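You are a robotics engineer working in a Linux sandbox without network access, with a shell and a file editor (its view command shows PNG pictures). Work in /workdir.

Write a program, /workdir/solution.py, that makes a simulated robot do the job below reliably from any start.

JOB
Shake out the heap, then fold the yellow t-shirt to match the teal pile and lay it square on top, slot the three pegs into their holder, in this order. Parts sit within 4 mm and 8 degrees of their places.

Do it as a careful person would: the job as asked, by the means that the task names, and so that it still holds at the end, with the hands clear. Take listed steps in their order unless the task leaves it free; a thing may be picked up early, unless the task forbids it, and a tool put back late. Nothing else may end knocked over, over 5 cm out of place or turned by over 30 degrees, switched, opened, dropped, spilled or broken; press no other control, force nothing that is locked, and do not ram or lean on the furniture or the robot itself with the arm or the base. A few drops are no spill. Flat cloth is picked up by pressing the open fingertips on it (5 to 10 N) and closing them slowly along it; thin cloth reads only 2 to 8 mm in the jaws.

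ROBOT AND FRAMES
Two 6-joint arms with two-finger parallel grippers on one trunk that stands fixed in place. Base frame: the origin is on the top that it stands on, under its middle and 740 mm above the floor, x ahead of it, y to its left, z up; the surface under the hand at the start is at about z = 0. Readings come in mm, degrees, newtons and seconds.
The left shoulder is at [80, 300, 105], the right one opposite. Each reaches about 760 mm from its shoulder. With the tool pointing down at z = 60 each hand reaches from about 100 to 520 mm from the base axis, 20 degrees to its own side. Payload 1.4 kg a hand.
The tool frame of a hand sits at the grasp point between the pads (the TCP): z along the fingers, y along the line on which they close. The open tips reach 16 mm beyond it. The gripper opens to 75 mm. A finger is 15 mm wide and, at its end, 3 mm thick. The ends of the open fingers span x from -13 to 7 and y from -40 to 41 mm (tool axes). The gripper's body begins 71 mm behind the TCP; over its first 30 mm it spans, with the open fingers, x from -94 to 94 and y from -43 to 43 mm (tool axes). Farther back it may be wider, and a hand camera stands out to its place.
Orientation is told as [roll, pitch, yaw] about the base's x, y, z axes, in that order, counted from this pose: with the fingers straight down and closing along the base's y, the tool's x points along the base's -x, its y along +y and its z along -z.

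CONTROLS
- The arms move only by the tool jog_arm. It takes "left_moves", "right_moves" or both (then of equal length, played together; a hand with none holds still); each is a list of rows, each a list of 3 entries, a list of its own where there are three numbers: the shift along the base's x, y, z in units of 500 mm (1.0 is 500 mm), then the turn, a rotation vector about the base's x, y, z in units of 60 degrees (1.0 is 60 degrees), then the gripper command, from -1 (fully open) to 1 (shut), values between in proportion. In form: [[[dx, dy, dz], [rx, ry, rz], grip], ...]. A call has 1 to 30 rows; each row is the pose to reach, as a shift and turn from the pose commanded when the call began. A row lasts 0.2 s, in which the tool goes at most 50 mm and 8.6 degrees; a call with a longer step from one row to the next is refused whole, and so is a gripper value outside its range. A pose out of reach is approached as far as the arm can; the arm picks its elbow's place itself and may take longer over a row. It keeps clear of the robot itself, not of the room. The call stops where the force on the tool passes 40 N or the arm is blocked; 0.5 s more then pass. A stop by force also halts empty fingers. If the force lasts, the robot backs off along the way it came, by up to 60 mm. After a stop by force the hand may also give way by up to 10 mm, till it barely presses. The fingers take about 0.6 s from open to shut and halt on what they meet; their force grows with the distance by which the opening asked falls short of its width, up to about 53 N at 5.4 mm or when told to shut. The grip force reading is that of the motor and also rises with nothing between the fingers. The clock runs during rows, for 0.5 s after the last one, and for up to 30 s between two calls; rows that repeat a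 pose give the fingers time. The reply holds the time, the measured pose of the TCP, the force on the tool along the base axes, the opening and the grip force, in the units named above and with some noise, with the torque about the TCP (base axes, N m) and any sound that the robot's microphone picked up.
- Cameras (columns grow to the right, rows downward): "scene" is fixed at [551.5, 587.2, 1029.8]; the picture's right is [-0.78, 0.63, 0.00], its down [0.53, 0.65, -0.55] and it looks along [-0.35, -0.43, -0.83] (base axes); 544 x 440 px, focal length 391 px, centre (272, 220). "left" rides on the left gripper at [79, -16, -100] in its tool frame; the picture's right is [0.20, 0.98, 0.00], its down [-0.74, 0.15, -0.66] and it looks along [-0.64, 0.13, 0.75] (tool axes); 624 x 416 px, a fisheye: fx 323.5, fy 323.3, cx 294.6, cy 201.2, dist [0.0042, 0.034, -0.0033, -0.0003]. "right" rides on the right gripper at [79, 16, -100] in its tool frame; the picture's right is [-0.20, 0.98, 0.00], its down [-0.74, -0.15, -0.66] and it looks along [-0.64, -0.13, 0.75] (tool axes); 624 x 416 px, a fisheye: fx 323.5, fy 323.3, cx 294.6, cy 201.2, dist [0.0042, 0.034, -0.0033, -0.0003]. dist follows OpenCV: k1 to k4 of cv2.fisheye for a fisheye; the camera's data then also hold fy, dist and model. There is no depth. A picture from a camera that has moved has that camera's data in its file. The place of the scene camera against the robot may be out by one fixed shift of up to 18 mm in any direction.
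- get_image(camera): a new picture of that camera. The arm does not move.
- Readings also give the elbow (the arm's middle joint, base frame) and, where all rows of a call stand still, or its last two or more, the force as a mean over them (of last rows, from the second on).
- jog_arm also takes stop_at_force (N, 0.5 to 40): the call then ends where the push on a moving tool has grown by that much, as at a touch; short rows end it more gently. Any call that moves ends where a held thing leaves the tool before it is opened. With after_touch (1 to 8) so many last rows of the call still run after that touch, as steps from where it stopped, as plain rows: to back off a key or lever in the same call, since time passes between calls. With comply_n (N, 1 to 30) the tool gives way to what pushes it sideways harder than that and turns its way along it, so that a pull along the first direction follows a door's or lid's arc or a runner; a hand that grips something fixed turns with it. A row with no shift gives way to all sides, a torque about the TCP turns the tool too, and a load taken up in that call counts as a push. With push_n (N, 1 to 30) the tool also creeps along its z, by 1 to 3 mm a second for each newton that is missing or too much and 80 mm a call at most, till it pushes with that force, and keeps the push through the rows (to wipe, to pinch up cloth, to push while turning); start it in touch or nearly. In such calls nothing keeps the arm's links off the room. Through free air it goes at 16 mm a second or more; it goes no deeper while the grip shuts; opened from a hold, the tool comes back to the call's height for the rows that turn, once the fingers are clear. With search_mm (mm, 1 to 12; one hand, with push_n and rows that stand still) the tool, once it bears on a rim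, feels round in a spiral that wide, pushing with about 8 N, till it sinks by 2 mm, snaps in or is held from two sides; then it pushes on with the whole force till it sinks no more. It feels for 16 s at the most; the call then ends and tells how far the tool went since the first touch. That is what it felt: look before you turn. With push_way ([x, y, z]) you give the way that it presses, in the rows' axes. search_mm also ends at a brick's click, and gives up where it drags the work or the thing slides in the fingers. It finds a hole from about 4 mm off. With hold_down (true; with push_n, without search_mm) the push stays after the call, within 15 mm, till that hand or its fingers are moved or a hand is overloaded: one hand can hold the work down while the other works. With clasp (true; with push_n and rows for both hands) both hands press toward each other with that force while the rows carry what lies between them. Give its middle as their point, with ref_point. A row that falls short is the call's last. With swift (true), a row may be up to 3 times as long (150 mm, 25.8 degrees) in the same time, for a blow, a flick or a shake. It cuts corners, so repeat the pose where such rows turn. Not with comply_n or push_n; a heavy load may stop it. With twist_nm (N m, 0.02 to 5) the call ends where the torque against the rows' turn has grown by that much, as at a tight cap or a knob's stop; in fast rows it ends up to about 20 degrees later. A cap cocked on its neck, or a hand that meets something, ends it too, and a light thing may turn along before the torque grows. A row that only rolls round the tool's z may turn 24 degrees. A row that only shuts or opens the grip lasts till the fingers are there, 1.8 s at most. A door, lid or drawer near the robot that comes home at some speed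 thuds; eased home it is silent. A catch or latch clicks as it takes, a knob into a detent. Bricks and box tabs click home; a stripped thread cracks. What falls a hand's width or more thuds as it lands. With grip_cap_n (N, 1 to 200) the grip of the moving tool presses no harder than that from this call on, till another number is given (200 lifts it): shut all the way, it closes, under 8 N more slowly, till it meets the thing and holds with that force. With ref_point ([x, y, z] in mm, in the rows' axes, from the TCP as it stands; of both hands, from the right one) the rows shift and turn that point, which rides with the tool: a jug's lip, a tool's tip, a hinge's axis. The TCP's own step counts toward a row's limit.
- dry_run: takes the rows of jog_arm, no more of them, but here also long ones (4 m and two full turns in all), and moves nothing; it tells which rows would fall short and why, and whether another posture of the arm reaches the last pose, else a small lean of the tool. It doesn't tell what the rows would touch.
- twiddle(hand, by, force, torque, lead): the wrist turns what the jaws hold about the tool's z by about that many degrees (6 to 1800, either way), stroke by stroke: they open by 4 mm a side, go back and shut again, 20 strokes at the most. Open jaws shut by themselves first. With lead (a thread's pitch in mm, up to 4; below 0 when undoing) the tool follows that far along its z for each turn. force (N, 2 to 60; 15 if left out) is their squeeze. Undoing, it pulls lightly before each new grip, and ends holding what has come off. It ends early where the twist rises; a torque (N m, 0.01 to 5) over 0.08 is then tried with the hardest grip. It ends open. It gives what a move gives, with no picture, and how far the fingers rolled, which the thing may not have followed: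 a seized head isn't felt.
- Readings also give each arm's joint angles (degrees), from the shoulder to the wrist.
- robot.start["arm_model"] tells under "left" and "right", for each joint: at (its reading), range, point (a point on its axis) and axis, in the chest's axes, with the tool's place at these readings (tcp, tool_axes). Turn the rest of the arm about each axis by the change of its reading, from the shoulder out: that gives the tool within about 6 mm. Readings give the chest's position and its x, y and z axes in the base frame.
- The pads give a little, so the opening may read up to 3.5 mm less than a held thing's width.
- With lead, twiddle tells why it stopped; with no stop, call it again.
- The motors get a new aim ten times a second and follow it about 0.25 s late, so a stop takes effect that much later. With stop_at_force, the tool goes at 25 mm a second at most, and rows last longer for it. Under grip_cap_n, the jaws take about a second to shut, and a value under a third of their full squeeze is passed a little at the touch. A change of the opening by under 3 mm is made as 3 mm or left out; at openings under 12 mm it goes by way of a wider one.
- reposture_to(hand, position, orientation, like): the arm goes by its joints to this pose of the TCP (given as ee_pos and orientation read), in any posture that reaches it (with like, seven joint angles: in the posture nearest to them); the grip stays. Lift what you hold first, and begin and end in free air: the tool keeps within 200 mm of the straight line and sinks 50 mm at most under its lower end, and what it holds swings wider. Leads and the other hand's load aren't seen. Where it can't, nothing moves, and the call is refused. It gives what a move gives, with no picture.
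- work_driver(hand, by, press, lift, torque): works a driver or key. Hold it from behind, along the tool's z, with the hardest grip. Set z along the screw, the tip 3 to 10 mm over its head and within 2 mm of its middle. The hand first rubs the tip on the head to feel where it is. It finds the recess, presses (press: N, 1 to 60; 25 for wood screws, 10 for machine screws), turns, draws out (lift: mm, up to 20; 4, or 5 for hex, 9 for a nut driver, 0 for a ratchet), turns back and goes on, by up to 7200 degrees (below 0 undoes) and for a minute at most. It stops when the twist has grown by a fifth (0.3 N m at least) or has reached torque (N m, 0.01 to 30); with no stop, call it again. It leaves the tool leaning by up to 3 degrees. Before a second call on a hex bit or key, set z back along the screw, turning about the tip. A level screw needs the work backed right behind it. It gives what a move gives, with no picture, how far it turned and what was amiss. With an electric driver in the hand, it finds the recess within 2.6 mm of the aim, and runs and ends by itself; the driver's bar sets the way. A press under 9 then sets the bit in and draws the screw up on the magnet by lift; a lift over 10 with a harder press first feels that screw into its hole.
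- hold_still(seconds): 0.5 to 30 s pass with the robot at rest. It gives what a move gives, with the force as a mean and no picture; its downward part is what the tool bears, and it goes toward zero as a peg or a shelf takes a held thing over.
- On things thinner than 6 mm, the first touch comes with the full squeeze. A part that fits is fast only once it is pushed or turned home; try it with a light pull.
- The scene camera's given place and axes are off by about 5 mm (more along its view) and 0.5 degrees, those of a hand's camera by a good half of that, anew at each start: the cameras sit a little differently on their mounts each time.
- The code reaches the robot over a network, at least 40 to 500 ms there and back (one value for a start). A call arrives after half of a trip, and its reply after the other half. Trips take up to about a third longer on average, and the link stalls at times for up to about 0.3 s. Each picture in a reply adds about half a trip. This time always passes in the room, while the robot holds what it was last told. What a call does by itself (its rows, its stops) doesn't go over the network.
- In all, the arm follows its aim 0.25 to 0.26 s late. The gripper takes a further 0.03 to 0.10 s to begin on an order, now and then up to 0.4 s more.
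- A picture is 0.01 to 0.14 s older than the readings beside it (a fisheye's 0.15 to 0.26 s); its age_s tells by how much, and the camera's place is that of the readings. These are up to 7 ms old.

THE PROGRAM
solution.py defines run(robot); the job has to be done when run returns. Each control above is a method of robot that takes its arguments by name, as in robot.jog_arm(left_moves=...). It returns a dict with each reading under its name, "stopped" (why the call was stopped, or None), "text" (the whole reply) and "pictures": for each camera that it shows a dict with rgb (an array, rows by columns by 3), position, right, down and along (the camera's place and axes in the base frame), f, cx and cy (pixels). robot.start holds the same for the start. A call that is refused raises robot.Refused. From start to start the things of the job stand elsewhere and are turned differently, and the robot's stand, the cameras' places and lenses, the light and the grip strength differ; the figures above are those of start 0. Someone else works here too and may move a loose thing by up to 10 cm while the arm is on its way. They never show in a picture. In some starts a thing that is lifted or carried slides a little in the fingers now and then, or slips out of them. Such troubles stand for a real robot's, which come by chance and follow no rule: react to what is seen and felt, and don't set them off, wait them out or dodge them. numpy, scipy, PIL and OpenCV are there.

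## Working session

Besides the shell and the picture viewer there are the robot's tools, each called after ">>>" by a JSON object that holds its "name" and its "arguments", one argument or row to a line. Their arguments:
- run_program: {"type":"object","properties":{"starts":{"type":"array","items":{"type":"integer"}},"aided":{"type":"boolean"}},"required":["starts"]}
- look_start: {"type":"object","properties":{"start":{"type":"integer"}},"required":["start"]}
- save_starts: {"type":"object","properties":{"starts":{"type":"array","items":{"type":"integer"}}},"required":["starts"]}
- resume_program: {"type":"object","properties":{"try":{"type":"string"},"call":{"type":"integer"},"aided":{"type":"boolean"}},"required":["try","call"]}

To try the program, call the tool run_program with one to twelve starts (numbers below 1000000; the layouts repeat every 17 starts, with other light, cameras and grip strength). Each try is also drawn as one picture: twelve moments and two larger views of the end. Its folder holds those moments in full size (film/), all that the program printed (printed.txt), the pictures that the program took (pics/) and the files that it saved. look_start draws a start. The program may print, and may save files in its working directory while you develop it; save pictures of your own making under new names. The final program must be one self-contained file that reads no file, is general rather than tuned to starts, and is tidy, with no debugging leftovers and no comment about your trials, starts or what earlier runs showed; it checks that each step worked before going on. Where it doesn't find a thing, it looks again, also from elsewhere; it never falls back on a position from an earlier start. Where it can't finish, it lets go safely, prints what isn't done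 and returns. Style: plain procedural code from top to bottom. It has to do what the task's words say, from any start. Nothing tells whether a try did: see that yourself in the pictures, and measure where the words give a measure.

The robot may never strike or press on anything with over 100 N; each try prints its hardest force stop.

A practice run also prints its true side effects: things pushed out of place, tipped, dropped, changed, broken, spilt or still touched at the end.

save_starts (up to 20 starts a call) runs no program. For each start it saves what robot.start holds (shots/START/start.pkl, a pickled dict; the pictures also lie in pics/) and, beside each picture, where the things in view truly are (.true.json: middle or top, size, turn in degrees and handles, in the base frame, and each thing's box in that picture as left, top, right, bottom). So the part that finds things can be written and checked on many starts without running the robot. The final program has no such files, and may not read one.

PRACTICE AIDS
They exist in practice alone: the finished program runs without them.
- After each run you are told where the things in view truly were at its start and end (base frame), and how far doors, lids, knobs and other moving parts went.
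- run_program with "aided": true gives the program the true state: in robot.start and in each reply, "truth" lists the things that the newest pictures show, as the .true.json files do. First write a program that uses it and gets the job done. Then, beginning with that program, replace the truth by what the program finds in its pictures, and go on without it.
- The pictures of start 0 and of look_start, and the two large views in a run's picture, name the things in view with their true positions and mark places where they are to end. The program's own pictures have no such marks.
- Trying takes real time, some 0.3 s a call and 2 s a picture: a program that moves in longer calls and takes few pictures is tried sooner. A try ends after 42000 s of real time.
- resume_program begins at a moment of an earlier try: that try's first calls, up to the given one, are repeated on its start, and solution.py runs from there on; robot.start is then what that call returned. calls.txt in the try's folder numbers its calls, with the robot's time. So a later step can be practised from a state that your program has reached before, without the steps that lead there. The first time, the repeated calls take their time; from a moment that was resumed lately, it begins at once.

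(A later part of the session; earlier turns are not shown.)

```bash
cd /workdir; cat src/c_cloth.py
```

```text
# ---------------------------------------------------------------- holding cloth

HOVER = 55  # how far the hand stands back to look at what it is to pinch


def held(hand):
    return state["opening"][hand] == 0 and reading(hand, "grip_width") > 0.8


def spot(outline, p, inward, depth, camera=None):
    """A place to pinch, `depth` mm in from the point p on the edge of the cloth that covers `outline`.

    `camera` is the side on which the hand's camera is to be, if it matters.
    """
    return {"outline": outline, "seen": p, "inward": unit(inward), "depth": depth, "camera": camera}


def edge_spot(outline, corner, side, end, back, depth, slant=0, camera=None):
    """On the edge that faces `side`, `back` mm from its corner with the edge that faces `end`;
    the pinch goes in by `slant` degrees askew, toward the diagonal."""
    return spot(outline, corner - end * back, -heading(slant) @ [side, end], depth, camera)


def pinch_axes(spots, slope):
    """Tool axes for closing across each edge, with the inner fingertip raised by `slope` degrees."""
    options = []
    for turns in product((0, 180), repeat=len(spots)):
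        wishes = {}
        for (h, s), extra in zip(spots.items(), turns):
            R = tool(angle(s["inward"]) + 90 + extra, s["inward"] * slope)
            if s["camera"] is None or R[:2, 0] @ s["camera"] > 0:
                wishes[h] = np.array([at(s["p"] - R[:2, 2] * HOVER / 2, HOVER), at(s["p"] - s["inward"] * 4, 8),
                                      at(s["p"] + s["inward"] * s["depth"], 3)]), R
        if len(wishes) == len(spots):
            options.append(plan(wishes, SAME_SLOPE))
    axes, cost = min(options, key=lambda o: o[1])
    trace({h: (at(s['p'], 3), axes[h]) for h, s in spots.items()}, None, cost)  #dbg
    return axes


def jaws(s, R):
    """The line from the outer to the inner fingertip for a pinch at this spot."""
    across = R[:, 1] * np.sign(R[:2, 1] @ s["inward"])
    return across * min(75, (s["depth"] + 14) / np.hypot(*across[:2]))


def sag(R):
    """How much lower than they read the fingertips hang as the tool pitches."""
    return 16 * abs(R[2, 0])


def over(spots, axes, height, back=0):
    """Poses with the lower fingertip this high over each spot."""
    poses = {}
    for h, s in spots.items():
        R, line = axes[h], jaws(s, axes[h])
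        middle = s["p"] + s["inward"] * s["depth"] - line[:2] / 2 - R[:2, 2] * back
        poses[h] = at(middle, height + abs(line[2]) / 2 + sag(R)), R
    return poses


def correct(hand, s, thick):
    """Find a spot in its hand's picture: first the outline around it, then the very edge."""
    picture, heights = look(hand), (thick / 2 + 0.6 * sag(pose(hand)[1]),)
    shift, agreed = offset(picture, hand, yellow, heights, s["outline"], s["seen"], s["p"] - s["seen"])
    log('  refine', hand, s['seen'].round(), 'guess', (s['p'] - s['seen']).round(), 'shift', shift.round(), 'agreed', round(float(agreed), 2))  #dbg
    if agreed < 0.65:
        raise Setback("the cloth is not where it was seen")
    places = grid(s["seen"] + shift, (12, 6), 1, s["inward"])
    rows = yellow(top_view(picture, places, heights[0]), 1).mean(1) > 0.4
    if rows.any() and in_view(picture, hand, places[:rows.argmax() + 1], heights[0]).mean() > 0.7:
        s["seen"] = s["seen"] + s["inward"] * (rows.argmax() - 12)
        log('    snap', rows.argmax() - 12)  #dbg
    s["p"], s["camera"] = s["seen"] + shift, pose(hand)[1][:2, 0]
    state["shift"][hand] = 0.4 * state["shift"][hand] + 0.6 * shift


def aim(spots, thick, slope, above):
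    """Bring the open hands over the spots and correct these by the hands' cameras; gives the tool axes."""
    axes = pinch_axes(spots, slope)
    for _ in range(3):
        state["opening"].update({h: np.linalg.norm(jaws(s, axes[h])) for h, s in spots.items()})
        fly(over(spots, axes, HOVER, HOVER / 2), above)
        before = {h: s["p"] for h, s in spots.items()}
        for h, s in spots.items():
            correct(h, s, thick)
        moved = max(np.linalg.norm(s["p"] - before[h]) for h, s in spots.items())
        if moved > 5:
            axes = pinch_axes(spots, slope)
        if moved < 30:
            break
    return axes


def pinch(spots, thick, slope, above):
    """Set one fingertip inside each edge and sweep the edge against it with the other."""
    axes = aim(spots, thick, slope, above)
    go(over(spots, axes, thick + 16), over(spots, axes, 3), step=24)
    rows = {}
    for h, s in spots.items():
        (p, R), line = pose(h), jaws(s, axes[h])
        closing = line * [1, 1, -np.sign(line[2])] / 2
        rows[h] = [(p + closing * (1 - share), R, state["opening"][h] * share)
                   for share in (1, 1, 1, 1, 0.8, 0.6, 0.4, 0.2, 0, 0)]
    play(rows, push_n=7, push_way=[0, 0, -1])
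    if V['pics']: [look(h) for h in spots]  #dbg
    for h, s in spots.items():
        state["grip"][h] = dict(s, pose=pose(h), point=s["seen"] + s["inward"] * s["depth"])


def take(spots, thick=6, slope=6, above=110, least=0.8):
    """Pinch the cloth at these spots, deeper where a hand gets less than `least` mm of it."""
    spots = {h: dict(s, p=s["seen"] + state["shift"][h]) for h, s in spots.items()}
    for attempt in range(3):
        pinch(spots, thick, slope, above)
        spots = {h: dict(s, depth=s["depth"] + 7) for h, s in spots.items()
                 if reading(h, "grip_width") < (least if attempt < 2 else 0.8)}
        if not spots:
            return
        log('MISS', list(spots))  #dbg
        let_go({h: -s["inward"] * 20 for h, s in spots.items()})
    raise Setback("the fingers do not get hold of the cloth")


def carry(stations, care=ALONG_EDGE, floor=0, **options):
    """Move with cloth in the hands and check that it is still there."""
    route = planned(stations, care, floor)
    for _ in range(2):
        stopped = go(*route, **options)
        if not all(held(h) for h in route[0]):
            raise Setback("the cloth slipped from the fingers")
        if not stopped:
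            return
        away = [sum(np.linalg.norm(p - pose(h)[0]) for h, (p, _) in station.items()) for station in route]
        route = route[np.argmin(away):]
    raise Setback("the arm was stopped: " + stopped)


def let_go(sweeps, gap=16):
    """Open the hands and brush the pinched edges flat, each along its sweep."""
    if V['pics']: [look(h) for h in sweeps]  #dbg
    raised = {h: (pose(h)[0] + UP * abs(pose(h)[1][2, 1]) * gap / 2, pose(h)[1]) for h in sweeps}
    route = planned([{h: (p + at(sweeps[h] * share, rise), R) for h, (p, R) in raised.items()}
                     for share, rise in ((1, 4), (1.3, 60))], 1)
    state["opening"].update({h: reading(h, "grip_width") + gap for h in sweeps})
    go(raised, *route, step=28, wait=3)


def put_down():
    """Set down what cloth the hands still hold, in the free space ahead if it is in the air."""
    holding = [h for h in HANDS if held(h)]
    if holding and max(pose(h)[0][2] for h in holding) > 45:
        high = max(pose(h)[0][2] for h in HANDS)
        places = {h: np.array([400, 60 + SIDE[h] * 130]) for h in HANDS}
        go(*planned([{h: (at(places[h], z), tool(0)) for h in HANDS} for z in (max(high, 100), 35)], 0.3))
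    if holding:
        let_go({h: np.zeros(2) for h in holding}, 30)


def span():
    return np.linalg.norm(pose("left")[0] - pose("right")[0])


def midpoint():
    return (pose("left")[0] + pose("right")[0])[:2] / 2


def facing():
    """The heading at right angles to the line between the hands."""
    return angle(-left_of(pose("left")[0] - pose("right")[0]))


def tension():
    across = unit(pose("left")[0] - pose("right")[0])
    return (np.array(reading("right", "wrist_force")) - reading("left", "wrist_force")) @ across / 2


def follow(hand, rotation, lean):
    """Tool axes that keep the fingertips' edge along the pinched cloth, turned by `rotation` since the pinch;
    `lean` is how far the fingertips point toward the cloth."""
    grip = state["grip"][hand]
    inward = at(grip["inward"], 0)
    edge = np.cross(UP, inward)
    edge *= np.sign(edge @ grip["pose"][1][:, 0])
    return axes_from(rotation @ edge, rotation @ inward * np.tan(np.radians(lean)) - UP)


def pair(centre, z, yaw):
    """Both hands as far apart as they pinched, about a centre, and turned with the cloth to face `yaw`."""
    left, right = [state["grip"][h]["pose"][0] for h in HANDS]
    line, half = at(left_of(heading(yaw)), 0), np.linalg.norm(left - right) / 2 + 2
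    swing = turn(UP, angle(line) - angle(left - right))
    return {h: (at(centre, z) + SIDE[h] * half * line, follow(h, swing, 0)) for h in HANDS}


def fold(line, out, rise, end, lean, brush, sweep):
    """Turn the held cloth over, like a page, about a line; `out` points from the line toward the hands,
    which roll with the cloth by `sweep` degrees."""
    hinge = at(left_of(out), 0)
    apart = np.sign((pose("left")[0] - pose("right")[0]) @ hinge) * hinge
    stations = [{} for _ in range(10)]
    for h, grip in state["grip"].items():
        radius = (grip["point"] - line[h]) @ out
        start = pose(h)[0]
        goal = at(grip["point"] + grip["p"] - grip["seen"] - 2 * radius * out, end) + SIDE[h] * apart * 3
        log('  fold', h, 'radius', round(radius), 'start', start.round(), 'goal', goal.round())  #dbg
        for station, t in zip(stations, np.linspace(0.1, 1, 10)):
            station[h] = (start + (goal - start) * (1 - np.cos(np.pi * t)) / 2 + UP * radius * rise * np.sin(np.pi * t),
                          follow(h, turn(hinge, -sweep * t), 6 + (lean - 6) * t))
    carry(stations, step=34)
    let_go({h: -brush * (g["inward"] - 2 * out * (g["inward"] @ out)) for h, g in state["grip"].items()})
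```

```bash
cd /workdir; cat src/d_shirt.py
```

```text
# ---------------------------------------------------------------- shaking out

def choose_lane(pile):
    """The shirt is laid out straight ahead, or askew by as much as keeps its sleeve off the things on the right."""
    picture = look_down("right", np.array([440, pile[1] + 90, 0]), 300)
    found = [points for colour in (green, red) for points in patches(picture, colour, (490, -300), (60, 250), 2, (10,))
             if len(points) > 120]
    state["skew"] = np.clip((np.concatenate(found + [[[0, -400]]])[:, 1].max() + 275) / 7.4, 0, 13)
    log('  skew', state['skew'], [f[:, 1].max() for f in found if len(f)])  #dbg


def lane(distance):
    """The point of the shirt's middle line that lies this far from the hem."""
    return np.array([V['hemx'], 1.5 * state["skew"]]) + distance * heading(state["skew"])


def reach(hand, p):
    return np.linalg.norm(p + state["shift"][hand] - BASE[hand])


def see_heap(centre):
    """The heap's footprint as the left hand sees it from above, in the scene camera's terms."""
    for height in (340, 400):
        picture = look_down("left", at(centre + state["shift"]["left"], 0), height)
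        points = footprint(picture, yellow, centre, 320, 1.5, (1, 6))
        if len(points) < 2000:
            raise Setback("the shirt is not where it was seen")
        centre = box_of(points)[0] - state["shift"]["left"]
        u, v = project(picture, np.column_stack([points, np.ones(len(points))]))
        if v.min() > 6:
            break
    return points - state["shift"]["left"]


def take_heap(points, corner_first):
    """Pinch the heap at the two points of its outline that lie farthest apart, or else at the corner nearest to
    the robot and the point farthest from that. What is out of reach is dragged nearer first."""
    for _ in range(4):
        if np.linalg.norm(np.subtract(*farthest_pair(points))) < 320:
            points = see_heap(box_of(points)[0])
        ends = farthest_pair(points)
        if corner_first:
            corner = tip_of(points, -AHEAD)
            ends = corner, max(ends, key=lambda p: np.linalg.norm(p - corner))
        ends = dict(zip(HANDS, sorted(ends, key=lambda p: -p[1])))
        spots = {h: spot(points, p, ends[OTHER[h]] - p, 27, -AHEAD) for h, p in ends.items()}
        far = max(HANDS, key=lambda h: reach(h, ends[h]))
        if reach(far, ends[far]) < 585:
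            return take(spots, above=160)
        hand = min(HANDS, key=lambda h: reach(h, ends[far]))
        take({hand: spots[far]}, above=160)
        (p, R), toward = pose(hand), unit(BASE[far] - ends[far])
        goal = p[:2] + toward * (reach(far, ends[far]) - 545)
        carry([{hand: (at(q, z), R)} for q, z in ((p, 22), (goal, 22), (goal, 12))])
        let_go({hand: -spots[far]["inward"] * 22})
        points = see_shirt()
    raise Setback("the shirt is out of reach")


def shake_and_lay():
    """Hang the shirt between the hands, pull it taut, shake it and draw it flat onto the table."""
    def hands(x, z):
        return {h: (np.array([x, 8 * state["skew"] + SIDE[h] * half, z]), tool(0)) for h in HANDS}

    care = (0.2, 1, 0.2)
    half = max(span() / 2, 125)
    carry([shifted(HANDS, UP * 130), hands(380, 430)], care)
    excess = 0
    while half < 240:
        before, step = span() / 2, min(35 if half < 180 else 25, 249 - half)
        half = before + step
        carry([hands(380, 430)], care)
        excess += max(0, half - span() / 2)
        half = span() / 2
        log('span', span(), 'tension', tension(), 'excess', excess)  #dbg
        if half - before < step * 0.6 or tension() > 7:
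            break
    half -= min(excess, 25) + 3
    jerk = np.array([60, 0, -40])
    play({h: [(p + jerk * k, R, 0) for k in (0, 1, 0, 1, 0)]
          for h, (p, R) in planned([hands(380, 430)], care)[-1].items()}, swift=True)
    carry([hands(222, 360)], care, rest=1)
    carry([hands(x, z) for x, z in ((247, 330), (318, 251), (434, 134), (520, 45), (548, 16))], care)
    let_go({h: np.array([6.0, SIDE[h] * 22]) for h in HANDS}, 24)


def hem_corner(points, hem, along, side):
    near = nearby(points, hem + side * 150 + along * 10, 50)
    return corner_of(np.vstack([near, hem + side * 130 + along * 30]), side, -along)


def find_hem(points, expected):
    """Middle of the hem, direction toward the collar, and how well the outline of the lower body fits there;
    a direction near the expected one counts for more."""
    s, t = np.mgrid[-28:124:4, -188:192:4]
    depth = np.minimum(s, 160 - abs(t))
    weight = np.where(depth > 8, 0.2 + (depth < 36), 0) - 1.0 * (depth < -8)
    weight *= 1 + 3 * np.exp(-np.hypot(s, 160 - abs(t)) / 40)
    centre, found = points.mean(0), []
    for along in map(heading, range(0, 360, 4)):
        fits = cv2.matchTemplate(np.float32(raster(points, centre, 340, 4, along)), np.float32(weight), cv2.TM_CCORR)
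        row, column = np.unravel_index(fits.argmax(), fits.shape)
        hem = centre + along * (4 * row + 28 - 340) + left_of(along) * (4 * column + 188 - 340)
        found.append((fits.max() / weight[weight > 0].sum() + 0.05 * (along @ expected > 0.94), hem, along))
    fit, hem, along = max(found, key=lambda f: f[0])
    left, right = [hem_corner(points, hem, along, side * left_of(along)) for side in (1, -1)]
    log('  hem', ((left + right) / 2).round(), angle(along).round(), angle(-left_of(left - right)).round(1), 'fit', round(float(fit), 2), 'width', np.linalg.norm(left - right).round(), 'length', ((points - hem) @ along).max().round())  #dbg
    return (left + right) / 2, -left_of(unit(left - right)), fit


def middle_line(points, hem, along):
    """Hem and direction of a shirt that lies at full length, by its two sides, and whether it lies flat."""
    s, t = (points - hem) @ along, (points - hem) @ left_of(along)
    levels = np.arange(30, 200, 20)
    sides = np.array([np.percentile(np.append(t[abs(s - level) < 6], 0), [0.5, 99.5]) for level in levels])
    slope, aside = np.polyfit(levels, sides.mean(1), 1)
    hem, along = hem + left_of(along) * aside, unit(along + left_of(along) * slope)
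    s, t = (points - hem) @ along, (points - hem) @ left_of(along)
    filled = 4 * ((abs(t) < 120) & (s > 200) & (s < 380)).sum() / (240 * 180)
    width = np.percentile(np.ptp(sides, axis=1), 30)
    log('  line', hem.round(), angle(along).round(1), 'width', width.round(), 'length', s.max().round(), 'filled', filled.round(2))  #dbg
    return hem, along, s.max() > 412 and filled > 0.97 and width > 292


def front_is_up(points, hem, along, flat):
    """The front collar shows at the top of a flat shirt whose front is up, or on the flap that has fallen over
    the back of one that does not lie at full length."""
    centre = hem + along * (((points - hem) @ along).max() - 85) + state["shift"]["left"]
    picture = look_down("left", at(centre, 0), 260)
    score = neckline(picture, "left", centre, (50 if flat else 65, 50), along if flat else -along, 8)[0]
    log('  neckline', round(float(score), 2), 'flat', flat)  #dbg
    return (score > 1.1) == flat


def take_hem(points, hem, along, yaw, camera, slants=(0, 0)):
    """Pinch the hem at its corners, with the pair of hands facing `yaw`."""
    side = left_of(along) * np.sign(along @ heading(yaw))
    take({h: edge_spot(points, hem_corner(points, hem, along, SIDE[h] * side), -along, SIDE[h] * side,
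                       23 - slant / 2, 25, slant, camera) for h, slant in zip(HANDS, slants)})


def hoist(goal, yaw):
    """Stations that lift the shirt from the table to hang over a goal."""
    return [pair(midpoint() + (goal - midpoint()) * share, z, facing() + (yaw - facing()) * turned)
            for share, turned, z in ((0.03, 0, 120), (0.2, 0.2, 260), (0.5, 0.6, 390), (1, 1, 425))]


def lay_in_lane(points, hem, along, yaw):
    """Hang the shirt by its hem and draw it flat onto the table, hem toward the robot."""
    skew = state["skew"]
    take_hem(points, hem, along, yaw, None if abs(yaw) < 45 else -AHEAD)
    carry(hoist(lane(435), skew), rest=2)
    path = ((435, 370), (352, 300), (228, 195), (112, 90), (46, 32), (21, 10))
    carry([pair(lane(s), z, skew) for s, z in path], step=40)
    let_go({h: -26 * heading(skew - SIDE[h] * 11) for h in HANDS})


def lay_crosswise(points, hem, along, yaw):
    """Lay the shirt with its hem along the middle, where either hand reaches either corner."""
    take_hem(points, hem, along, yaw, heading(yaw + 90), (0, 20))
    path = ((380, 130, 410, 35), (360, 220, 340, 60), (325, 200, 230, 80), (310, 110, 90, 90), (310, 45, 12, 90))
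    carry(hoist(np.array([380, 60]), 10) + [pair((x, y), z, turned) for x, y, z, turned in path])
    let_go({h: np.array([-5 * SIDE[h], -26]) for h in HANDS})


def shake_out():
    """Shake the shirt and lay it by its hem until it lies flat in the lane with its back up."""
    expected, front_up, shakes, lays = np.zeros(2), None, 0, 0
    for _ in range(V['tries']):
        points = see_shirt()
        hem, along, fit = find_hem(points, expected)
        corners = [hem + side * 135 * left_of(along) for side in (1, -1)]
        yaws = [yaw for yaw, taken in ((angle(along), corners), (angle(-along), corners[::-1]))
                if abs(yaw) < 112 and all(150 < reach(h, p) < 590 for h, p in zip(HANDS, taken))]
        try:
            if fit < 0.95 or not yaws or not state["shaken"]:
                take_heap(points, shakes % 2 == 1)
                shakes, expected, front_up = shakes + 1, AHEAD, None
                shake_and_lay()
                state["shaken"] = True
                continue
            hem, along, flat = middle_line(points, hem, along)
            if flat or front_up is None:
                front_up = front_is_up(points, hem, along, flat)
            in_lane = np.linalg.norm(hem - lane(0)) < 70 and along @ heading(state["skew"]) > 0.975
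            if in_lane and not front_up and (flat or lays >= 2):
                return points, hem, along
            right_way = [yaw for yaw in yaws if (along @ heading(yaw) < 0) == front_up]
            if right_way:
                lay_in_lane(points, hem, along, right_way[0])
                expected, front_up, lays = heading(state["skew"]), False, lays + 1
            else:
                lay_crosswise(points, hem, along, yaws[0])
                expected, front_up = left_of(AHEAD), True
        except Setback as setback:
            print("Trying again, as", setback)
            log('SETBACK', setback)  #dbg
            put_down()
    raise Setback("the shirt does not come to lie flat")


# ---------------------------------------------------------------- folding

def fold_side(points, hem, along, hand, widths):
    """Fold the side and sleeve that lie toward this hand onto the shirt's back, `widths` from its middle
    at the chest and at the hem."""
    out, s = SIDE[hand] * left_of(along), (points - hem) @ along
    sleeve = spot(points, tip_of(points[(s > 275) & (s < 375)], out), -out, V['sdepth'], -AHEAD)
    corner = edge_spot(points, hem_corner(points, hem, along, out), out, -along, V['sback'], V['hdepth'], V['sslant'], -AHEAD)
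    take({hand: sleeve, OTHER[hand]: corner})
    fold({hand: hem + out * (widths[0] + V['in_top']), OTHER[hand]: hem + out * (widths[1] + V['in_hem'])},
         out, V['rise'], 12, V['trail'], V['brush'], 180)


def edges(points, hem, along, hand):
    """How far the side toward this hand lies from the shirt's middle, at the chest and at the hem."""
    s, t = (points - hem) @ along, SIDE[hand] * (points - hem) @ left_of(along)
    found = np.array([np.percentile(np.append(t[abs(s - level) < 35], 0), 99.5) for level in (325, 45)])
    log('  edges', hand, found.round())  #dbg
    return found


def fold_sides(points, hem, along, width):
    """Fold the shirt to a strip of this width; the second fold makes up for part of the first one's error."""
    widths = np.full(2, width / 2)
    for hand in V['order']:
        fold_side(points, hem, along, hand, widths)
        points = see_shirt(14)
        error = edges(points, hem, along, hand) - width / 2
        if abs(error).max() > V['serr']:
            raise Setback("a side of the shirt did not fold over as it should")
        widths = width / 2 - 0.6 * np.clip(error, -20, 20)
    edges(points, hem, along, V['order'][0])  #dbg
    return points


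def fold_in_half(points, along, length):
    """Lay the hem over the shoulders, so that the shirt becomes this long."""
    s, t = points @ along, points @ left_of(along)
    middles = [np.mean(np.percentile(t[abs(s - s.min() - level) < 30], [1, 99])) for level in (60, 330)]
    along = unit(along + left_of(along) * (middles[1] - middles[0]) / 270)
    end = points[s < s.min() + 70]
    take({h: edge_spot(points, corner_of(end, SIDE[h] * left_of(along), -along), SIDE[h] * left_of(along), -along,
                       V['cback'], V['cdepth'], V['cslant'], V['ccam'] * AHEAD) for h in HANDS}, thick=12, slope=V['cslope'], least=V['cleast'])
    line = tip_of(points, along) - along * (length - V['loss'])
    fold({h: line for h in HANDS}, -along, V['crise'], V['cend'], V['clean'], V['cdepth'], V['csweep'])
    points = see_shirt(30)
    box = box_of(points, along)
    log('  packet', box[0].round(), angle(box[1]).round(1), box[2].round(), box[3].round(), 'fill', (4 * len(points) / box[2] / box[3]).round(2))  #dbg
    return points, box


# ---------------------------------------------------------------- the pile

PILE_TOP = 50
PILE_HEIGHTS = (12, PILE_TOP)
ROUNDING = 13  # by how much the pile's round edges make its footprint smaller than it is
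LONGEST, SHORTEST = 782, 166  # how far from their axes the arms reach with the shirt hanging from them


def see_pile():
    """Footprint and box of the teal pile in the scene camera."""
    for radius in (200, 300):
        park((300, -400), radius)
        points = footprint(look("scene"), teal, (300, -400), 330, 2, PILE_HEIGHTS)
        if len(points) > 6000:
            centre, axis, length, width = box_of(points)
            log('  pile', centre.round(), angle(axis).round(1), length.round(), width.round())  #dbg
            return points, (centre, axis, length + ROUNDING, width + ROUNDING)
    raise Setback("the teal pile is not in sight")


def within_reach(places):
    """The nearest places for both hands, as far apart as before, that the arms can take."""
    x, y = (places["right"] - at(BASE["right"], 0))[:2]
    shift = np.array([max(0, np.sqrt(max(0, SHORTEST ** 2 - y ** 2)) - x), 0, 0])
    x, y, z = places["left"] + shift - at(BASE["left"], 105)
    longest = 20 + np.sqrt((LONGEST - 20) ** 2 - z ** 2)
    shift[1] = max(0, -y - np.sqrt(longest ** 2 - x ** 2))
    return {h: p + shift for h, p in places.items()}


def shifts_at_pile(outline, ends):
    """How far each hand finds the pile from where the scene camera shows it, when it is over its end place."""
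    shifts = {}
    for hand in HANDS:
        guess, out = state["shift"][hand], unit(ends[hand] - BASE[hand])
        for _ in range(2):
            place = ends[hand] + guess
            place = at(place - out * max(0, np.linalg.norm(place - BASE[hand]) - LONGEST + 15), PILE_TOP + 50)
            wish = tool(angle(out), out * 60) if hand == "left" else tool(-115)
            fly({hand: (place, plan({hand: (place, wish)})[0][hand])}, 150, 0)
            floor = 0.6 * sag(pose(hand)[1])
            shift, agreed = offset(look(hand), hand, teal, np.add(PILE_HEIGHTS, floor), outline, ends[hand], guess)
            log('  pile shift', hand, 'guess', guess.round(), 'shift', shift.round(), 'agreed', round(float(agreed), 2))  #dbg
            moved, guess = np.linalg.norm(shift - guess), shift
            if moved < 35:
                break
        if agreed < 0.7:
            raise Setback("the teal pile is not where it was seen")
        shifts[hand] = shift
        out_of_the_way(hand)
    return shifts


def out_of_the_way(hand):
    fly({hand: (np.array([330, SIDE[hand] * 150, 150]), tool(0))}, 150)


def stack(points, packet):
    """Lift the folded shirt by its fold and draw it onto the pile, which turns its collar to the top."""
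    middle, along, length, _ = packet
    left, s = left_of(along), (points - middle) @ along
    corners = {h: corner_of(points[s < -length / 2 + 80], SIDE[h] * left, -along) for h in HANDS}
    spots = {"left": edge_spot(points, corners["left"], left, -along, *V['pleft'], -AHEAD),
             "right": edge_spot(points, corners["right"], -along, -left, *V['pright'], left - along)}
    outline, (centre, axis, _, _) = see_pile()

    def on_pile(p):
        return centre + axis * (V['pout'] - (p - middle) @ along) + left_of(axis) * ((p - middle) @ left)

    shifts = shifts_at_pile(outline, {h: on_pile(s["seen"] + s["inward"] * s["depth"]) for h, s in spots.items()})
    take(spots, thick=26, slope=V['pslope'], least=V['pleast'])
    starts = {h: pose(h)[0][:2] for h in HANDS}
    ends = {h: on_pile(state["grip"][h]["point"]) + shifts[h] + SIDE[h] * V['ptaut'] * left_of(axis) for h in HANDS}
    hang = length / 2 - np.mean([(state["grip"][h]["point"] - middle) @ along for h in HANDS])
    top, drag = PILE_TOP + hang + V['pclear'], V['pdrag']
    log('  stack', {h: (starts[h].round(), ends[h].round()) for h in HANDS}, 'span', span().round(), np.linalg.norm(ends['left'] - ends['right']).round(), 'hang', round(hang))  #dbg

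    def station(share, shift, z, roll, lean=75):
        """A share of the way to the pile, with the shirt rolled over by so many degrees."""
        rotation = turn(UP, share * (angle(axis) - angle(along))) @ turn(at(left, 0), roll)
        places = within_reach({h: at(starts[h] + (ends[h] - starts[h]) * share + shift,
                                     z + V['psag'] * (h == "left") * min(1, roll / 90)) for h in HANDS})
        return {h: (places[h], follow(h, rotation, lean if h == "left" else V['plean'])) for h in HANDS}

    carry([station(0, along * 5, 50, 15, 30), station(0, along * 20, hang * 0.6, 55, 50), station(0, along * 20, hang + 10, 85),
           station(0.1, 0, top, 90), station(0.7, -axis * 60, top, 90), station(1, -axis * (hang + drag), top, 90)], step=V['pcarry'], rest=3)
    for c in ('scene', *HANDS): look(c)  #dbg
    lay = [station(1, -axis * back * (hang + drag), PILE_TOP + z * hang, roll) for back, z, roll in V['ppath']]
    carry(lay + [station(1, 0, PILE_TOP + V['pend'], 180)], floor=PILE_TOP - 25, step=V['pstep'])
    for c in ('scene', *HANDS): look(c)  #dbg
    brushes = {h: -(g["inward"] - 2 * along * (g["inward"] @ along)) * V['pbrush'] for h, g in state["grip"].items()}
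    let_go({"left": brushes["left"]}, V['pgap'])
    if np.linalg.norm(pose("right")[0][:2] - ends["right"]) > 6:
        carry([{"right": (at(ends["right"], PILE_TOP + V['pend']), pose("right")[1])}], step=15)
    let_go({"right": brushes["right"]}, V['pgap'])
    out_of_the_way("left")
    return outline, centre, axis
```

```bash
cd /workdir; cat src/job17.py; cat src/z_dbg.py; cat src/fake.py; cat src/build.sh; cat src/e_pegs.py
```

```text
def survey(hand, p, z=0, height=360):
    look_down(hand, at(p, z), height)
def job():
    outline, pile = see_pile()
    choose_lane(pile[0])
    try:
        points, hem, along = shake_out()
        points = fold_sides(points, hem, along, pile[3] - V['wless'])
        survey('right', hem + along * 250, height=330)
        points, packet = fold_in_half(points, along, pile[2] - V['lless'])
        survey('left', packet[0], 15, 260)
        stack(points, packet)
        survey('right', pile[0], 60, 260); park((300, -450), 200); look('scene')
    except Setback as e:
        log('STOPPED', e); print('STOPPED', e); look('scene'); put_down(); park()
    if V['pegs']: slot_pegs(pile[0] + [220, 20])
def run(robot):
    begin(robot); V.update(VAR[which(robot)]); log(V)
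    try: job()
    except Setback as e: log('STOPPED', e); print('STOPPED', e); look('scene')
    finally: dump()
DEF = dict(trace=1, pics=0, pegs=0, tries=6, hemx=160, order=('left', 'right'), sdepth=22, sback=20, hdepth=23, sslant=15, in_top=9, in_hem=12, rise=.75, trail=25, brush=22,
    serr=70, wless=6, lless=5, cslant=10, ccam=-1, cback=18, cdepth=26, cslope=12, cleast=2, crise=.7, cend=22, loss=10, clean=10, csweep=0,
    pleft=(24, 32, 10), pright=(20, 34, 25), pslope=20, pleast=3, pout=0, ptaut=2, pclear=15, pdrag=15, psag=18, plean=10, pcarry=30,
    ppath=((.82, .9, 100), (.52, .63, 120), (.22, .32, 150), (.05, .14, 172)), pend=16, pstep=26, pbrush=34, pgap=18,
    tpush=2, delta=8.5)
VAR = {i: dict(DEF, **v) for i, v in {
 1: dict(), 4: dict(), 8: dict(), 13: dict(), 15: dict(), 16: dict(), 12: dict(), 2: dict(), 3: dict(), 5: dict(), 0: dict(), 6: dict()}.items()}
import time, pickle, inspect
V = {}
def log(*a):
    with open('log.txt', 'a') as f: print(*a, file=f)
def where():
    names = [f.function for f in inspect.stack(0)[2:]]
    names = names[:names.index('run')] if 'run' in names else names
    names = [n for n in names if n not in ('g', 'play', 'follow', 'look', 'job', '<dictcomp>', '<listcomp>')]
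    return '.'.join(names[::-1][:3]) or 'job'
def note(rows):
    r = state['readings']; state['n'] += 1
    extra = [l for l in r['text'].split('\n') if not l.startswith(('time_s', 'left_', 'right_', 'chest', 'stop')) and 'allow a turn' not in l]
    log('#%d' % state['n'], where(), 't', r['time_s'], 'wall %.0f' % (time.time() - state['t0']), r['stopped'] or '', extra or '')
    for h in rows:
        log('   ', h, pose(h)[0].round(1), 'err', (pose(h)[0] - rows[h][-1][0]).round(), r[h + '_orientation'], 'F', r[h + '_wrist_force'], 'w', r[h + '_grip_width'])
def keep(c, r):
    state['n'] += 1; tag = where(); p = r['pictures'][c]
    state['log'].append((tag, c, dict({k: v for k, v in state['readings'].items() if k not in ('pictures', 'text')}, n=state['n'], truth=r.get('truth')), p))
    cv2.imwrite('v%03d_%s_%s.jpg' % (state['n'], tag, c), np.asarray(p['rgb'])[:, :, ::-1], [1, 90])
    if 'truth' in r and V.get('pegs'):
        log('  TRUTH #%d' % state['n'], *[(t['name'][:5], t['centre'], t['yaw'], t['tilt']) for t in r['truth'] if 'red' in t['name'] or 'holder' in t['name'] or 'laundry' in t['name'] and c == 'scene'])
    if 'truth' in r and c == 'scene':
        state['truth'] = r['truth']
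        for t in r['truth']:
            if 'yellow' in t['name']: log('  TRUTH #%d' % state['n'], {k: np.round(v, 2).tolist() for k, v in t.items() if k not in ('name', 'box')})
            elif 'teal' in t['name'] and t['centre'][2] > 30: log('  TRUTH pile', t['centre'], t['yaw'])
def dump():
    L = [(t, c, r, dict(p, rgb=cv2.imencode('.png', np.asarray(p['rgb']))[1])) for t, c, r, p in state['log']]
    pickle.dump(L, open('log.pkl', 'wb'))
def begin(robot):
    state.update(robot=robot, readings=robot.start, opening={h: 75 for h in HANDS}, grip={}, t0=time.time(), n=0, log=[], truth=robot.start.get('truth'))
    state.update(shift={h: np.zeros(2) for h in HANDS}, shaken=False); state['start pose'] = {h: pose(h) for h in HANDS}
def truth(name): return [t for t in state['truth'] if name in t['name']]
def which(robot):
    k = robot.start['pictures']['scene']['position']
    return min(IDS, key=lambda i: np.linalg.norm(np.subtract(IDS[i], k)))
def trace(st, wishes, cost):
    if not V.get('trace'): return
    q = {h: joints(h, *st[h]) for h in st}
    log('    plan', where(), '%.2f' % cost, *['%s p%s q%s x%s z%s s%.0f ex%.0f' % (h[0], st[h][0].round().astype(int), q[h].round().astype(int), st[h][1][:, 0].round(1), st[h][1][:, 2].round(1), strain(h, q[h][None], balls(OTHER[h], q[OTHER[h]]) if len(q) > 1 else None, 0)[0], np.degrees(np.arccos(np.clip(st[h][1][:, 0] @ wishes[h][1][:, 0], -1, 1))) if wishes else 0) for h in st])
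def show(P): return '%s %s' % (P[0].round(1), Rot.from_matrix(P[1]).as_euler('xyz', degrees=True).round(1))
import pickle, json, numpy as np, sys, os, cv2, time
from scipy.spatial.transform import Rotation as Rot
sys.path.insert(0,'/workdir/dev'); import cam
class Refused(Exception): pass
def sym(pts,x0,y0): return np.array([(x0+s,y0+t) for t,s in pts]+[(x0+s,y0-t) for t,s in pts[::-1]],float)
FLAT=[(160,0),(160,262),(205,258),(242,338),(135,395),(55,428),(0,410)]
def rect(c,yaw,l,w):
    u=np.array([np.cos(np.radians(yaw)),np.sin(np.radians(yaw))]); v=np.array([-u[1],u[0]])
    return np.array([np.array(c[:2])+u*a*l/2+v*b*w/2 for a,b in((1,1),(1,-1),(-1,-1),(-1,1))])
class Fake:
    Refused=Refused
    def __init__(s,i,ns):
        s.ns=ns; s.start=pickle.load(open(f'/workdir/shots/{i}/start.pkl','rb'))
        s.T=s.start['truth']=json.load(open(f'/workdir/shots/{i}/pics/000_scene.true.json'))['things']
        s.r=dict(s.start); s.r['text']=''; s.bad=[]; s.stage='heap'; s.drag=np.zeros(2); s.hook(); s.shut=False; s.gap=[]
        t=[t for t in s.T if 'teal' in t['name']][0]; s.pile=np.array(t['centre'][:2]); s.yaw=t['yaw']-90
        s.mount={}
        for h in('left','right'):
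            p,R=s.pose(h); c=s.start['pictures'][h]; s.mount[h]={k:R.T@(np.array(c[k])-(p if k=='position' else 0)) for k in('position','right','down','along')}
        s.rays={}
    def pose(s,h): return np.array(s.r[h+'_ee_pos']),Rot.from_euler('xyz',s.r[h+'_orientation'],degrees=True).as_matrix()@np.diag([-1.,1,-1])
    def shirt(s):
        V=s.ns['V']; sk=s.ns['state'].get('skew',0); y=8*sk; k=s.stage
        if k=='heap': return np.array([t for t in s.T if 'yellow' in t['name']][0]['corners'])[:,:2]+s.drag,0,2
        if k=='s1': return sym([(158,0),(158,250),(200,240),(245,315)],240,y),0,2
        if k=='cross': return sym(FLAT,0,0)@np.array([[0,1],[-1,0]])+[310,24],0,2
        y=0; hx=V.get('hemx',160); P=sym(FLAT,0,0); T=lambda P: P@s.ns['turn'](s.ns['UP'],sk)[:2,:2].T+s.ns['lane'](0)
        if k=='flat': return T(P),0,2
        sg=1 if V.get('order',['left'])[0]=='left' else -1; P[:,1]=y+sg*np.minimum(sg*(P[:,1]-y),94)
        if k=='f1': return T(P),0,3
        P[:,1]=np.clip(P[:,1],y-94,y+94)
        if k=='f2': return T(P),0,3
        if k=='half': return T(rect((318,0),0,222,184)),0,5
        return rect(s.pile,s.yaw,226,188),52,0
    def hook(s):
        import inspect
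        def wrap(name,after):
            f=s.ns[name]
            def g(*a,**k):
                r=f(*a,**k); after([x.function for x in inspect.stack(0)]); return r
            s.ns[name]=g
        def lg(names):
            if 'take' in names: return
            if 'take_heap' in names: s.drag=s.drag+s.ns['pose'](list(s.ns['state']['grip'])[-1])[0][:2]-list(s.ns['state']['grip'].values())[-1]['p']
            for n,k in dict(shake_and_lay='s1',lay_crosswise='cross',lay_in_lane='flat',fold_side='f2' if s.stage=='f1' else 'f1',fold_in_half='half',stack='on').items():
                if n in names: s.stage=k
        wrap('let_go',lg)
        s.ns['neckline']=lambda *a: (0 if s.stage!='s1' or s.ns['V']['A'] else 3,None)
    def jog_arm(s,swift=False,**kw):
        r=dict(s.r); n=0; TIP=s.ns['TIP']; tr={}
        for h in('left','right'):
            v=kw.get(h+'_moves'); p0,R0=s.pose(h); tr[h]=[(p0+R0@TIP,R0)]*30
            if not v: continue
            assert 1<=len(v)<=30 and n in(0,len(v)); n=len(v); pl,Rl=p0,R0
            for j,(d,w,g) in enumerate(v):
                p=p0+np.array(d)*500; R=Rot.from_rotvec(np.array(w)*60,degrees=True).as_matrix()@R0
                k=3 if swift else 1
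                assert np.linalg.norm(p-pl)<=50*k and np.degrees(Rot.from_matrix(R@Rl.T).magnitude())<=8.6*k,(h,p,pl,np.degrees(Rot.from_matrix(R@Rl.T).magnitude()))
                q=s.ns['joints'](h,p+R@TIP,R)
                if (q<[-148,-88,24,-88,-88,-118]).any() or (q>[173,118,175,88,88,118]).any() or min(q[2]-127,q[2]+.35*q[3]-150)>0: s.bad.append((r['time_s'],h,p.round().tolist(),q.round().tolist()))
                if h=='right' and kw.get('push_n') and g<0 and (s.stage in('half','on')) and 'push_board' in [x.function for x in __import__('inspect').stack(0)]:
                    d=(p[:2]-s.pile)[1]
                    if abs(d)<114: s.pile=s.pile+[0,d-np.sign(d)*114]
                pl,Rl=p,R; tr[h][j]=(p+R@TIP,R)
            r[h+'_ee_pos']=p.round(2).tolist(); r[h+'_orientation']=Rot.from_matrix(R@np.diag([-1.,1,-1])).as_euler('xyz',degrees=True).round(2).tolist()
            r[h+'_grip_width']=max(3.9,(1-g)*37.5)
        B=[s.ns['balls'](h,np.array([s.ns['joints'](h,*a) for a in tr[h][:n]])) for h in('left','right')]; RAD=s.ns['RADII']
        g=s.ns['gap'](*B).min(); pole=min((np.linalg.norm(b[...,:2],axis=-1)-RAD).min() for b in B); low=min((b[:,:-1,2]-RAD[:-1]).min() for b in B)
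        if g<28 or pole<48 or low<2: s.gap.append((r['time_s'],round(g),round(pole),round(low)))
        shut=min(r['left_grip_width'],r['right_grip_width'])<4
        s.shut=shut
        r['time_s']=round(r['time_s']+n*.2+.7,1); s.r=r
        return r
    def get_image(s,camera):
        c={k:(np.array(v) if isinstance(v,list) else v) for k,v in s.start['pictures'][camera].items()}
        if camera!='scene':
            p,R=s.pose(camera)
            for k,v in s.mount[camera].items(): c[k]=R@v+(p if k=='position' else 0)
        im=np.zeros_like(c['rgb']); im[:]=(150,105,70); P,z,lay=s.shirt()
        def draw(P,z,col):
            Q=np.concatenate([np.linspace(a,b,30) for a,b in zip(P,np.roll(P,-1,0))])
            cv2.fillPoly(im,[np.clip(cam.project(c,np.c_[Q,np.full(len(Q),z)]),-2e3,2e3).astype(np.int32)],col)
        if z==0:
            for k in(0,6,12,18,24)[:lay]: draw(P,k,(235,190,60))
        for k in(8,20,30,40,50): draw(rect(s.pile,s.yaw,229,189),k,(70,160,165))
        t=[t for t in s.T if 'holder' in t['name']][0]; draw(rect(t['centre'],t['yaw'],94,100),16,(70,130,90))
        if z: draw(P,z+10,(235,190,60))
        c['rgb']=im; s.r=dict(s.r,time_s=round(s.r['time_s']+.4,1))
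        return {'pictures':{camera:c},'truth':s.T}
    def hold_still(s,seconds): return s.r
if __name__=='__main__':
    import warnings; warnings.simplefilter('ignore')
    os.makedirs('/tmp/fk',exist_ok=True); os.chdir('/tmp/fk'); os.system('rm -f *.jpg')
    for i in sys.argv[1:]:
        ns={}; exec(compile(open('/workdir/solution.py').read(),'/workdir/solution.py','exec'),ns); t=time.time()
        open('log.txt','w'); f=Fake(int(i),ns); ns['V']['A']=int(i)%17 in (0,2,3,5,6,7,9,10,11,14); ns['run'](f); print('END',i,f.r['time_s'],'cpu %.0f'%(time.time()-t),'bad',list({b[0]:b for b in f.bad}.values())[:12],'gap',f.gap,flush=True); os.system('grep -E "SETBACK|STOP" log.txt|head -3')
cd /workdir/src; cat a_arm.py b_see.py c_cloth.py d_shirt.py $(ls e_*.py 2>/dev/null) z_dbg.py ids.py $1 > ../solution.py
# ---------------------------------------------------------------- pegs and holder

SLOTS = (30.0, 0.0, -30.0)  # places of the slots across the holder
SLOT_FLOOR, RAIL_TOP = 8, 16
TABLE_END = 575  # beyond this x the cameras see the room


def greenness(view):
    r, g, b = view[..., 0], view[..., 1], view[..., 2]
    return (g - r - np.maximum(0, b - g + 8)) / (g + 30)


def redness(view):
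    r, g, b = view[..., 0], view[..., 1], view[..., 2]
    return (r - g - 2.5 * np.maximum(0, g - b)) / (r + 30) - 0.12


def green(view, step):
    return greenness(view) > 0.03


def red(view, step):
    return (redness(view) > 0.08) & (view[..., 0] > 70)


def holder_shape(hit):
    """How far inside the holder's green parts each line of sight passes; `hit` gives its x and y at a height."""
    levels = [hit(z) for z in (SLOT_FLOOR, RAIL_TOP)]
    outline = np.max([np.minimum(47 - abs(x), 50 - abs(y)) for x, y in levels], 0)
    slots = [np.min([np.minimum(41 - abs(x), 7.8 - abs(y - slot)) for x, y in levels], 0) for slot in SLOTS]
    return np.minimum(outline, -np.max(slots, 0))


def peg_shape(hit):
    levels = [(hit(z), length) for z, length in ((0.5, 10), (3, 28), (8.5, 38), (14, 28), (16.5, 10))]
    return np.max([np.minimum(np.minimum(38 + x, length - x), 6 - abs(y)) for (x, y), length in levels], 0)


def fit(picture, colour, shape, guess, half, doubt):
    """Pose of a thing, near a guess, at which its shape covers the pixels of its colour best, and the misfit.

    `doubt` tells how far the guess may be off: shifts and turns along the thing's own axes.
    """
    p, R = guess
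    local = grid((0, 0), half, 1)
    points = p + np.dstack([local, np.full(local.shape[:2], 10)]) @ R.T
    view = sample(picture, points)
    level = colour(view)
    dim = view.max(-1) < 0.42 * np.percentile(view.max(-1), 70)
    glare = (view.min(-1) > 215) | ((view.min(-1) > 150) & (redness(view) > -0.1))
    hidden = (dim & (level < 0.1)) | glare | (red(view, 1) & (colour is greenness))
    clear = ~morph(hidden, cv2.MORPH_DILATE, 3)
    target = np.clip(0.4 + 5 * level, 0, 1)
    eye, doubt = np.array(picture["position"], float), np.array(doubt, float)

    def moved(change):
        return p + R @ (change * doubt)[:3], R @ cv2.Rodrigues(np.radians((change * doubt)[3:]))[0]

    def misfit(change, blur, used):
        q, S = moved(change)
        origin, sight = (eye - q) @ S, (points[used] - eye) @ S
        inside = shape(lambda z: (origin[:2] + sight[:, :2] * (z - origin[2]) / sight[:, 2:]).T)
        wrong = 0.5 + 0.5 * np.tanh(inside / blur) - target[used]
        return np.concatenate([np.tanh(1.5 * wrong) * blur / 1.5, change * 2.5])

    change = np.zeros(6)
    for blur, skip in ((5, 3), (2, 2), (0.8, 1)):
        used = clear & (np.indices(clear.shape) % skip == 0).all(0)
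        found = least_squares(misfit, change, args=(blur, used), max_nfev=12)
        change = found.x
    state['fit'] = view, target, clear, np.arctanh(misfit(change, 0.8, np.ones(clear.shape, bool))[:-6].reshape(clear.shape) * 1.5 / .8) / 1.5 + target  #dbg
    return moved(change), (abs(found.fun) > 0.38).sum() / max(1, target[used].sum())


def combined(a, b):
    """Pose b, given in the frame of pose a."""
    return a[0] + a[1] @ b[0], a[1] @ b[1]


def inverse(a):
    return -a[1].T @ a[0], a[1].T


def flat(points):
    """A level pose that lies along these points, with its x away from the robot."""
    _, axis, length, width = box_of(points)
    axis = axis if length > width else left_of(axis)
    return at(box_of(points)[0], 0), turn(UP, angle(axis * np.sign(axis[0])))


def holder_in(picture, guess=None):
    """The holder's pose in a hand's picture, or None."""
    guesses = [guess] if guess else []
    for points in patches(picture, green, np.array(picture["position"]) + [80, 0, 0], 300, 2, (12,)):
        centre, axis, length, width = box_of(points)
        if 60 < min(length, width) and max(length, width) < 135:
            guesses += [(at(centre, 0), turn(UP, angle(axis) + extra)) for extra in (0, 90)]
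    for guess in guesses:
        holder, misfit = fit(picture, greenness, holder_shape, guess, 64, (10, 10, 10, 3, 3, 6))
        log('  holder', show(holder), 'misfit', round(misfit, 3))  #dbg
        if misfit < 0.15:
            return holder
    return None


def pegs_in(picture, centre, half, holder):
    """The rough poses of the pegs that are not in the holder."""
    found = []
    for points in patches(picture, red, centre, half, 1, (20,)):
        p, R = flat(points)
        length, width = np.ptp((points - p[:2]) @ R[:2, :2], axis=0)
        log('  red', p.round(), round(angle(R[:, 0])), round(length), round(width))  #dbg
        if 25 < length < 105 and width < 36 and p[0] < TABLE_END:
            found.append((p + R[:, 0] * (38 - length / 2 + 2) + UP * 8, R))
    return found


def seat(holder, slot):
    return combined(holder, (np.array([0, slot, SLOT_FLOOR]), np.eye(3)))


def seated(picture, holder, slot):
    """Whether a peg is seen lying in this slot."""
    place = seat(holder, slot)
    top = place[0] + np.dstack([grid((-18, 0), (14, 3), 1), np.full((29, 7), 17)]) @ place[1].T
    if red(sample(picture, top), 1).mean() < 0.7:
        return False
    peg, misfit = fit(picture, redness, peg_shape, place, (50, 15), (5, 5, 0.3, 0.2, 0.3, 5))
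    off = combined(inverse(place), peg)
    log('  seated', slot, show(off), 'misfit', round(misfit, 3))  #dbg
    return misfit < 0.2 and abs(off[0][0]) < 4.5 and abs(off[0][1]) < 2.5 and abs(angle(off[1][:, 0])) < 3.5


def survey_pegs(centre):
    """The holder, its empty slots and the loose pegs, seen from above."""
    for shift in ((0, 0), (0, -120), (0, 140), (0, 300)):
        picture = look_down("right", at(centre + shift, 0), 270)
        holder = holder_in(picture)
        if holder:
            empty = [slot for slot in SLOTS if not seated(picture, holder, slot)]
            full = [seat(holder, slot)[0] for slot in SLOTS if slot not in empty]
            loose = [peg for peg in pegs_in(picture, centre + shift, 260, holder)
                     if all(np.linalg.norm((peg[0] - p)[:2]) > 12 for p in full)]
            if loose or not empty:
                return holder, empty, sorted(loose, key=lambda peg: np.linalg.norm(peg[0] - holder[0]))
    raise Setback("the holder or a peg is not in sight")


def settle(hand, goal, within):
    """Go to a pose, and again while the soft joints leave the hand off it."""
    for _ in range(4):
        go({hand: goal}, step=30)
        if np.linalg.norm(pose(hand)[0] - goal[0]) < within:
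            break


def pick_peg(peg, holder):
    """Take a peg by the upper half of its middle; gives its pose in the hand."""
    hand = "right"
    for _ in range(4):
        places = np.array([at(peg[0], 8), at(peg[0], 48)])
        R = plan({hand: (places, tool(angle(peg[1][:, 0])))}, SAME_SLOPE)[0][hand]
        fly({hand: (at(peg[0], 50) - 8 * peg[1][:, 0], R)}, 70, 40)
        picture, before = look(hand), peg
        near = pegs_in(picture, peg[0], 130, holder)
        if not near:
            raise Setback("the peg is not where it was seen")
        rough = min(near, key=lambda other: np.linalg.norm(other[0] - peg[0]))
        peg, misfit = fit(picture, redness, peg_shape, rough, (55, 22), (8, 5, 1, 0.3, 0.5, 8))
        log('  peg', show(peg), 'misfit', round(misfit, 3), 'was', show(before))  #dbg
        if np.linalg.norm((peg[0] - before[0])[:2]) < 20:
            break
    R = turn(UP, angle(peg[1][:, 0]) - angle(before[1][:, 0])) @ R
    go({hand: (at(peg[0], 34), R)}, {hand: (at(peg[0], 12), R)}, step=24)
    go(shifted([hand], 0), rest=3, push_n=V['tpush'], push_way=[0, 0, -1])
    ground = pose(hand)[0][2]
    settle(hand, (at(peg[0], ground + V['delta']), R), 1.8)
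    look(hand)  #dbg
    go(shifted([hand], 0), opening=0, rest=3)
    p, R = pose(hand)
    lying = at(p, ground), axes_from(np.cross(R[:, 1], UP), -R[:, 2])
    log('  ground', round(ground, 1), 'delta', round(p[2] - ground, 1))  #dbg
    return combined(inverse(pose(hand)), lying)


def insert_peg(grasp, holder, slot):
    """Line the held peg up with a slot, by what the hand's camera shows of both, and push it home."""
    hand = "right"

    def hand_at(height):
        p, R = combined(seat(holder, slot), inverse(grasp))
        return p + UP * height, R

    high = hand_at(V['carry'])
    go({hand: (at(pose(hand)[0], high[0][2]), pose(hand)[1])}, {hand: high}, step=30)
    for attempt in range(3):
        for k in range(V['looks']):
            picture = look(hand)
            if reading(hand, "grip_width") < 8:
                raise Setback("the peg slipped from the fingers")
            holder = holder_in(picture, holder)
            if not holder:
                raise Setback("the holder is not where it was seen")
            peg, misfit = fit(picture, redness, peg_shape, combined(pose(hand), grasp), (55, 18), (6, 4, 0.2, 0.1, 0.3, 0.2))
            grasp = combined(inverse(pose(hand)), peg)
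            off = combined(inverse(seat(holder, slot)), peg)
            log('  align', show(off), 'misfit', round(misfit, 3), 'grasp', grasp[0].round(1))  #dbg
            if k and abs(off[0][0]) < 1.5 and abs(off[0][1]) < 0.7 and abs(angle(off[1][:, 0])) < 0.7 and off[0][2] < 14:
                break
            go({hand: hand_at(V['hover'])}, step=20)
        z = pose(hand)[0][2]
        if V['search']: go(shifted([hand], 0), rest=3, push_n=V['ipush'], push_way=[0, 0, -1], search_mm=V['search'])
        else: go(shifted([hand], 0), rest=7, push_n=V['ipush'], push_way=[0, 0, -1])
        picture = look(hand)
        holder = holder_in(picture, holder) or holder
        peg, misfit = fit(picture, redness, peg_shape, combined(pose(hand), grasp), (55, 18), (6, 4, 0.2, 0.1, 0.3, 0.2))
        off = combined(inverse(seat(holder, slot)), peg)
        log('  PUSHED sank', round(z - pose(hand)[0][2], 1), show(off))  #dbg
        if off[0][2] < 5:
            break
        go({hand: hand_at(V['hover'] + 1)}, step=20)
    go(shifted([hand], 0), opening=24, rest=2)
    go(shifted([hand], UP * 45), step=20)


def slot_pegs(centre):
    """Put the loose pegs into the empty slots until all three are seen filled."""
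    for _ in range(5):
        holder, empty, loose = survey_pegs(centre)
        if not empty:
            return
        centre = (holder[0] + loose[0][0])[:2] / 2
        slot = max(empty, key=lambda s: np.linalg.norm(seat(holder, s)[0] - loose[0][0]))
        try:
            insert_peg(pick_peg(loose[0], holder), holder, slot)
        except Setback as setback:
            log('SETBACK', setback)  #dbg
            go(shifted(["right"], UP * 40), opening=30)
    raise Setback("not all pegs are in the holder")
```

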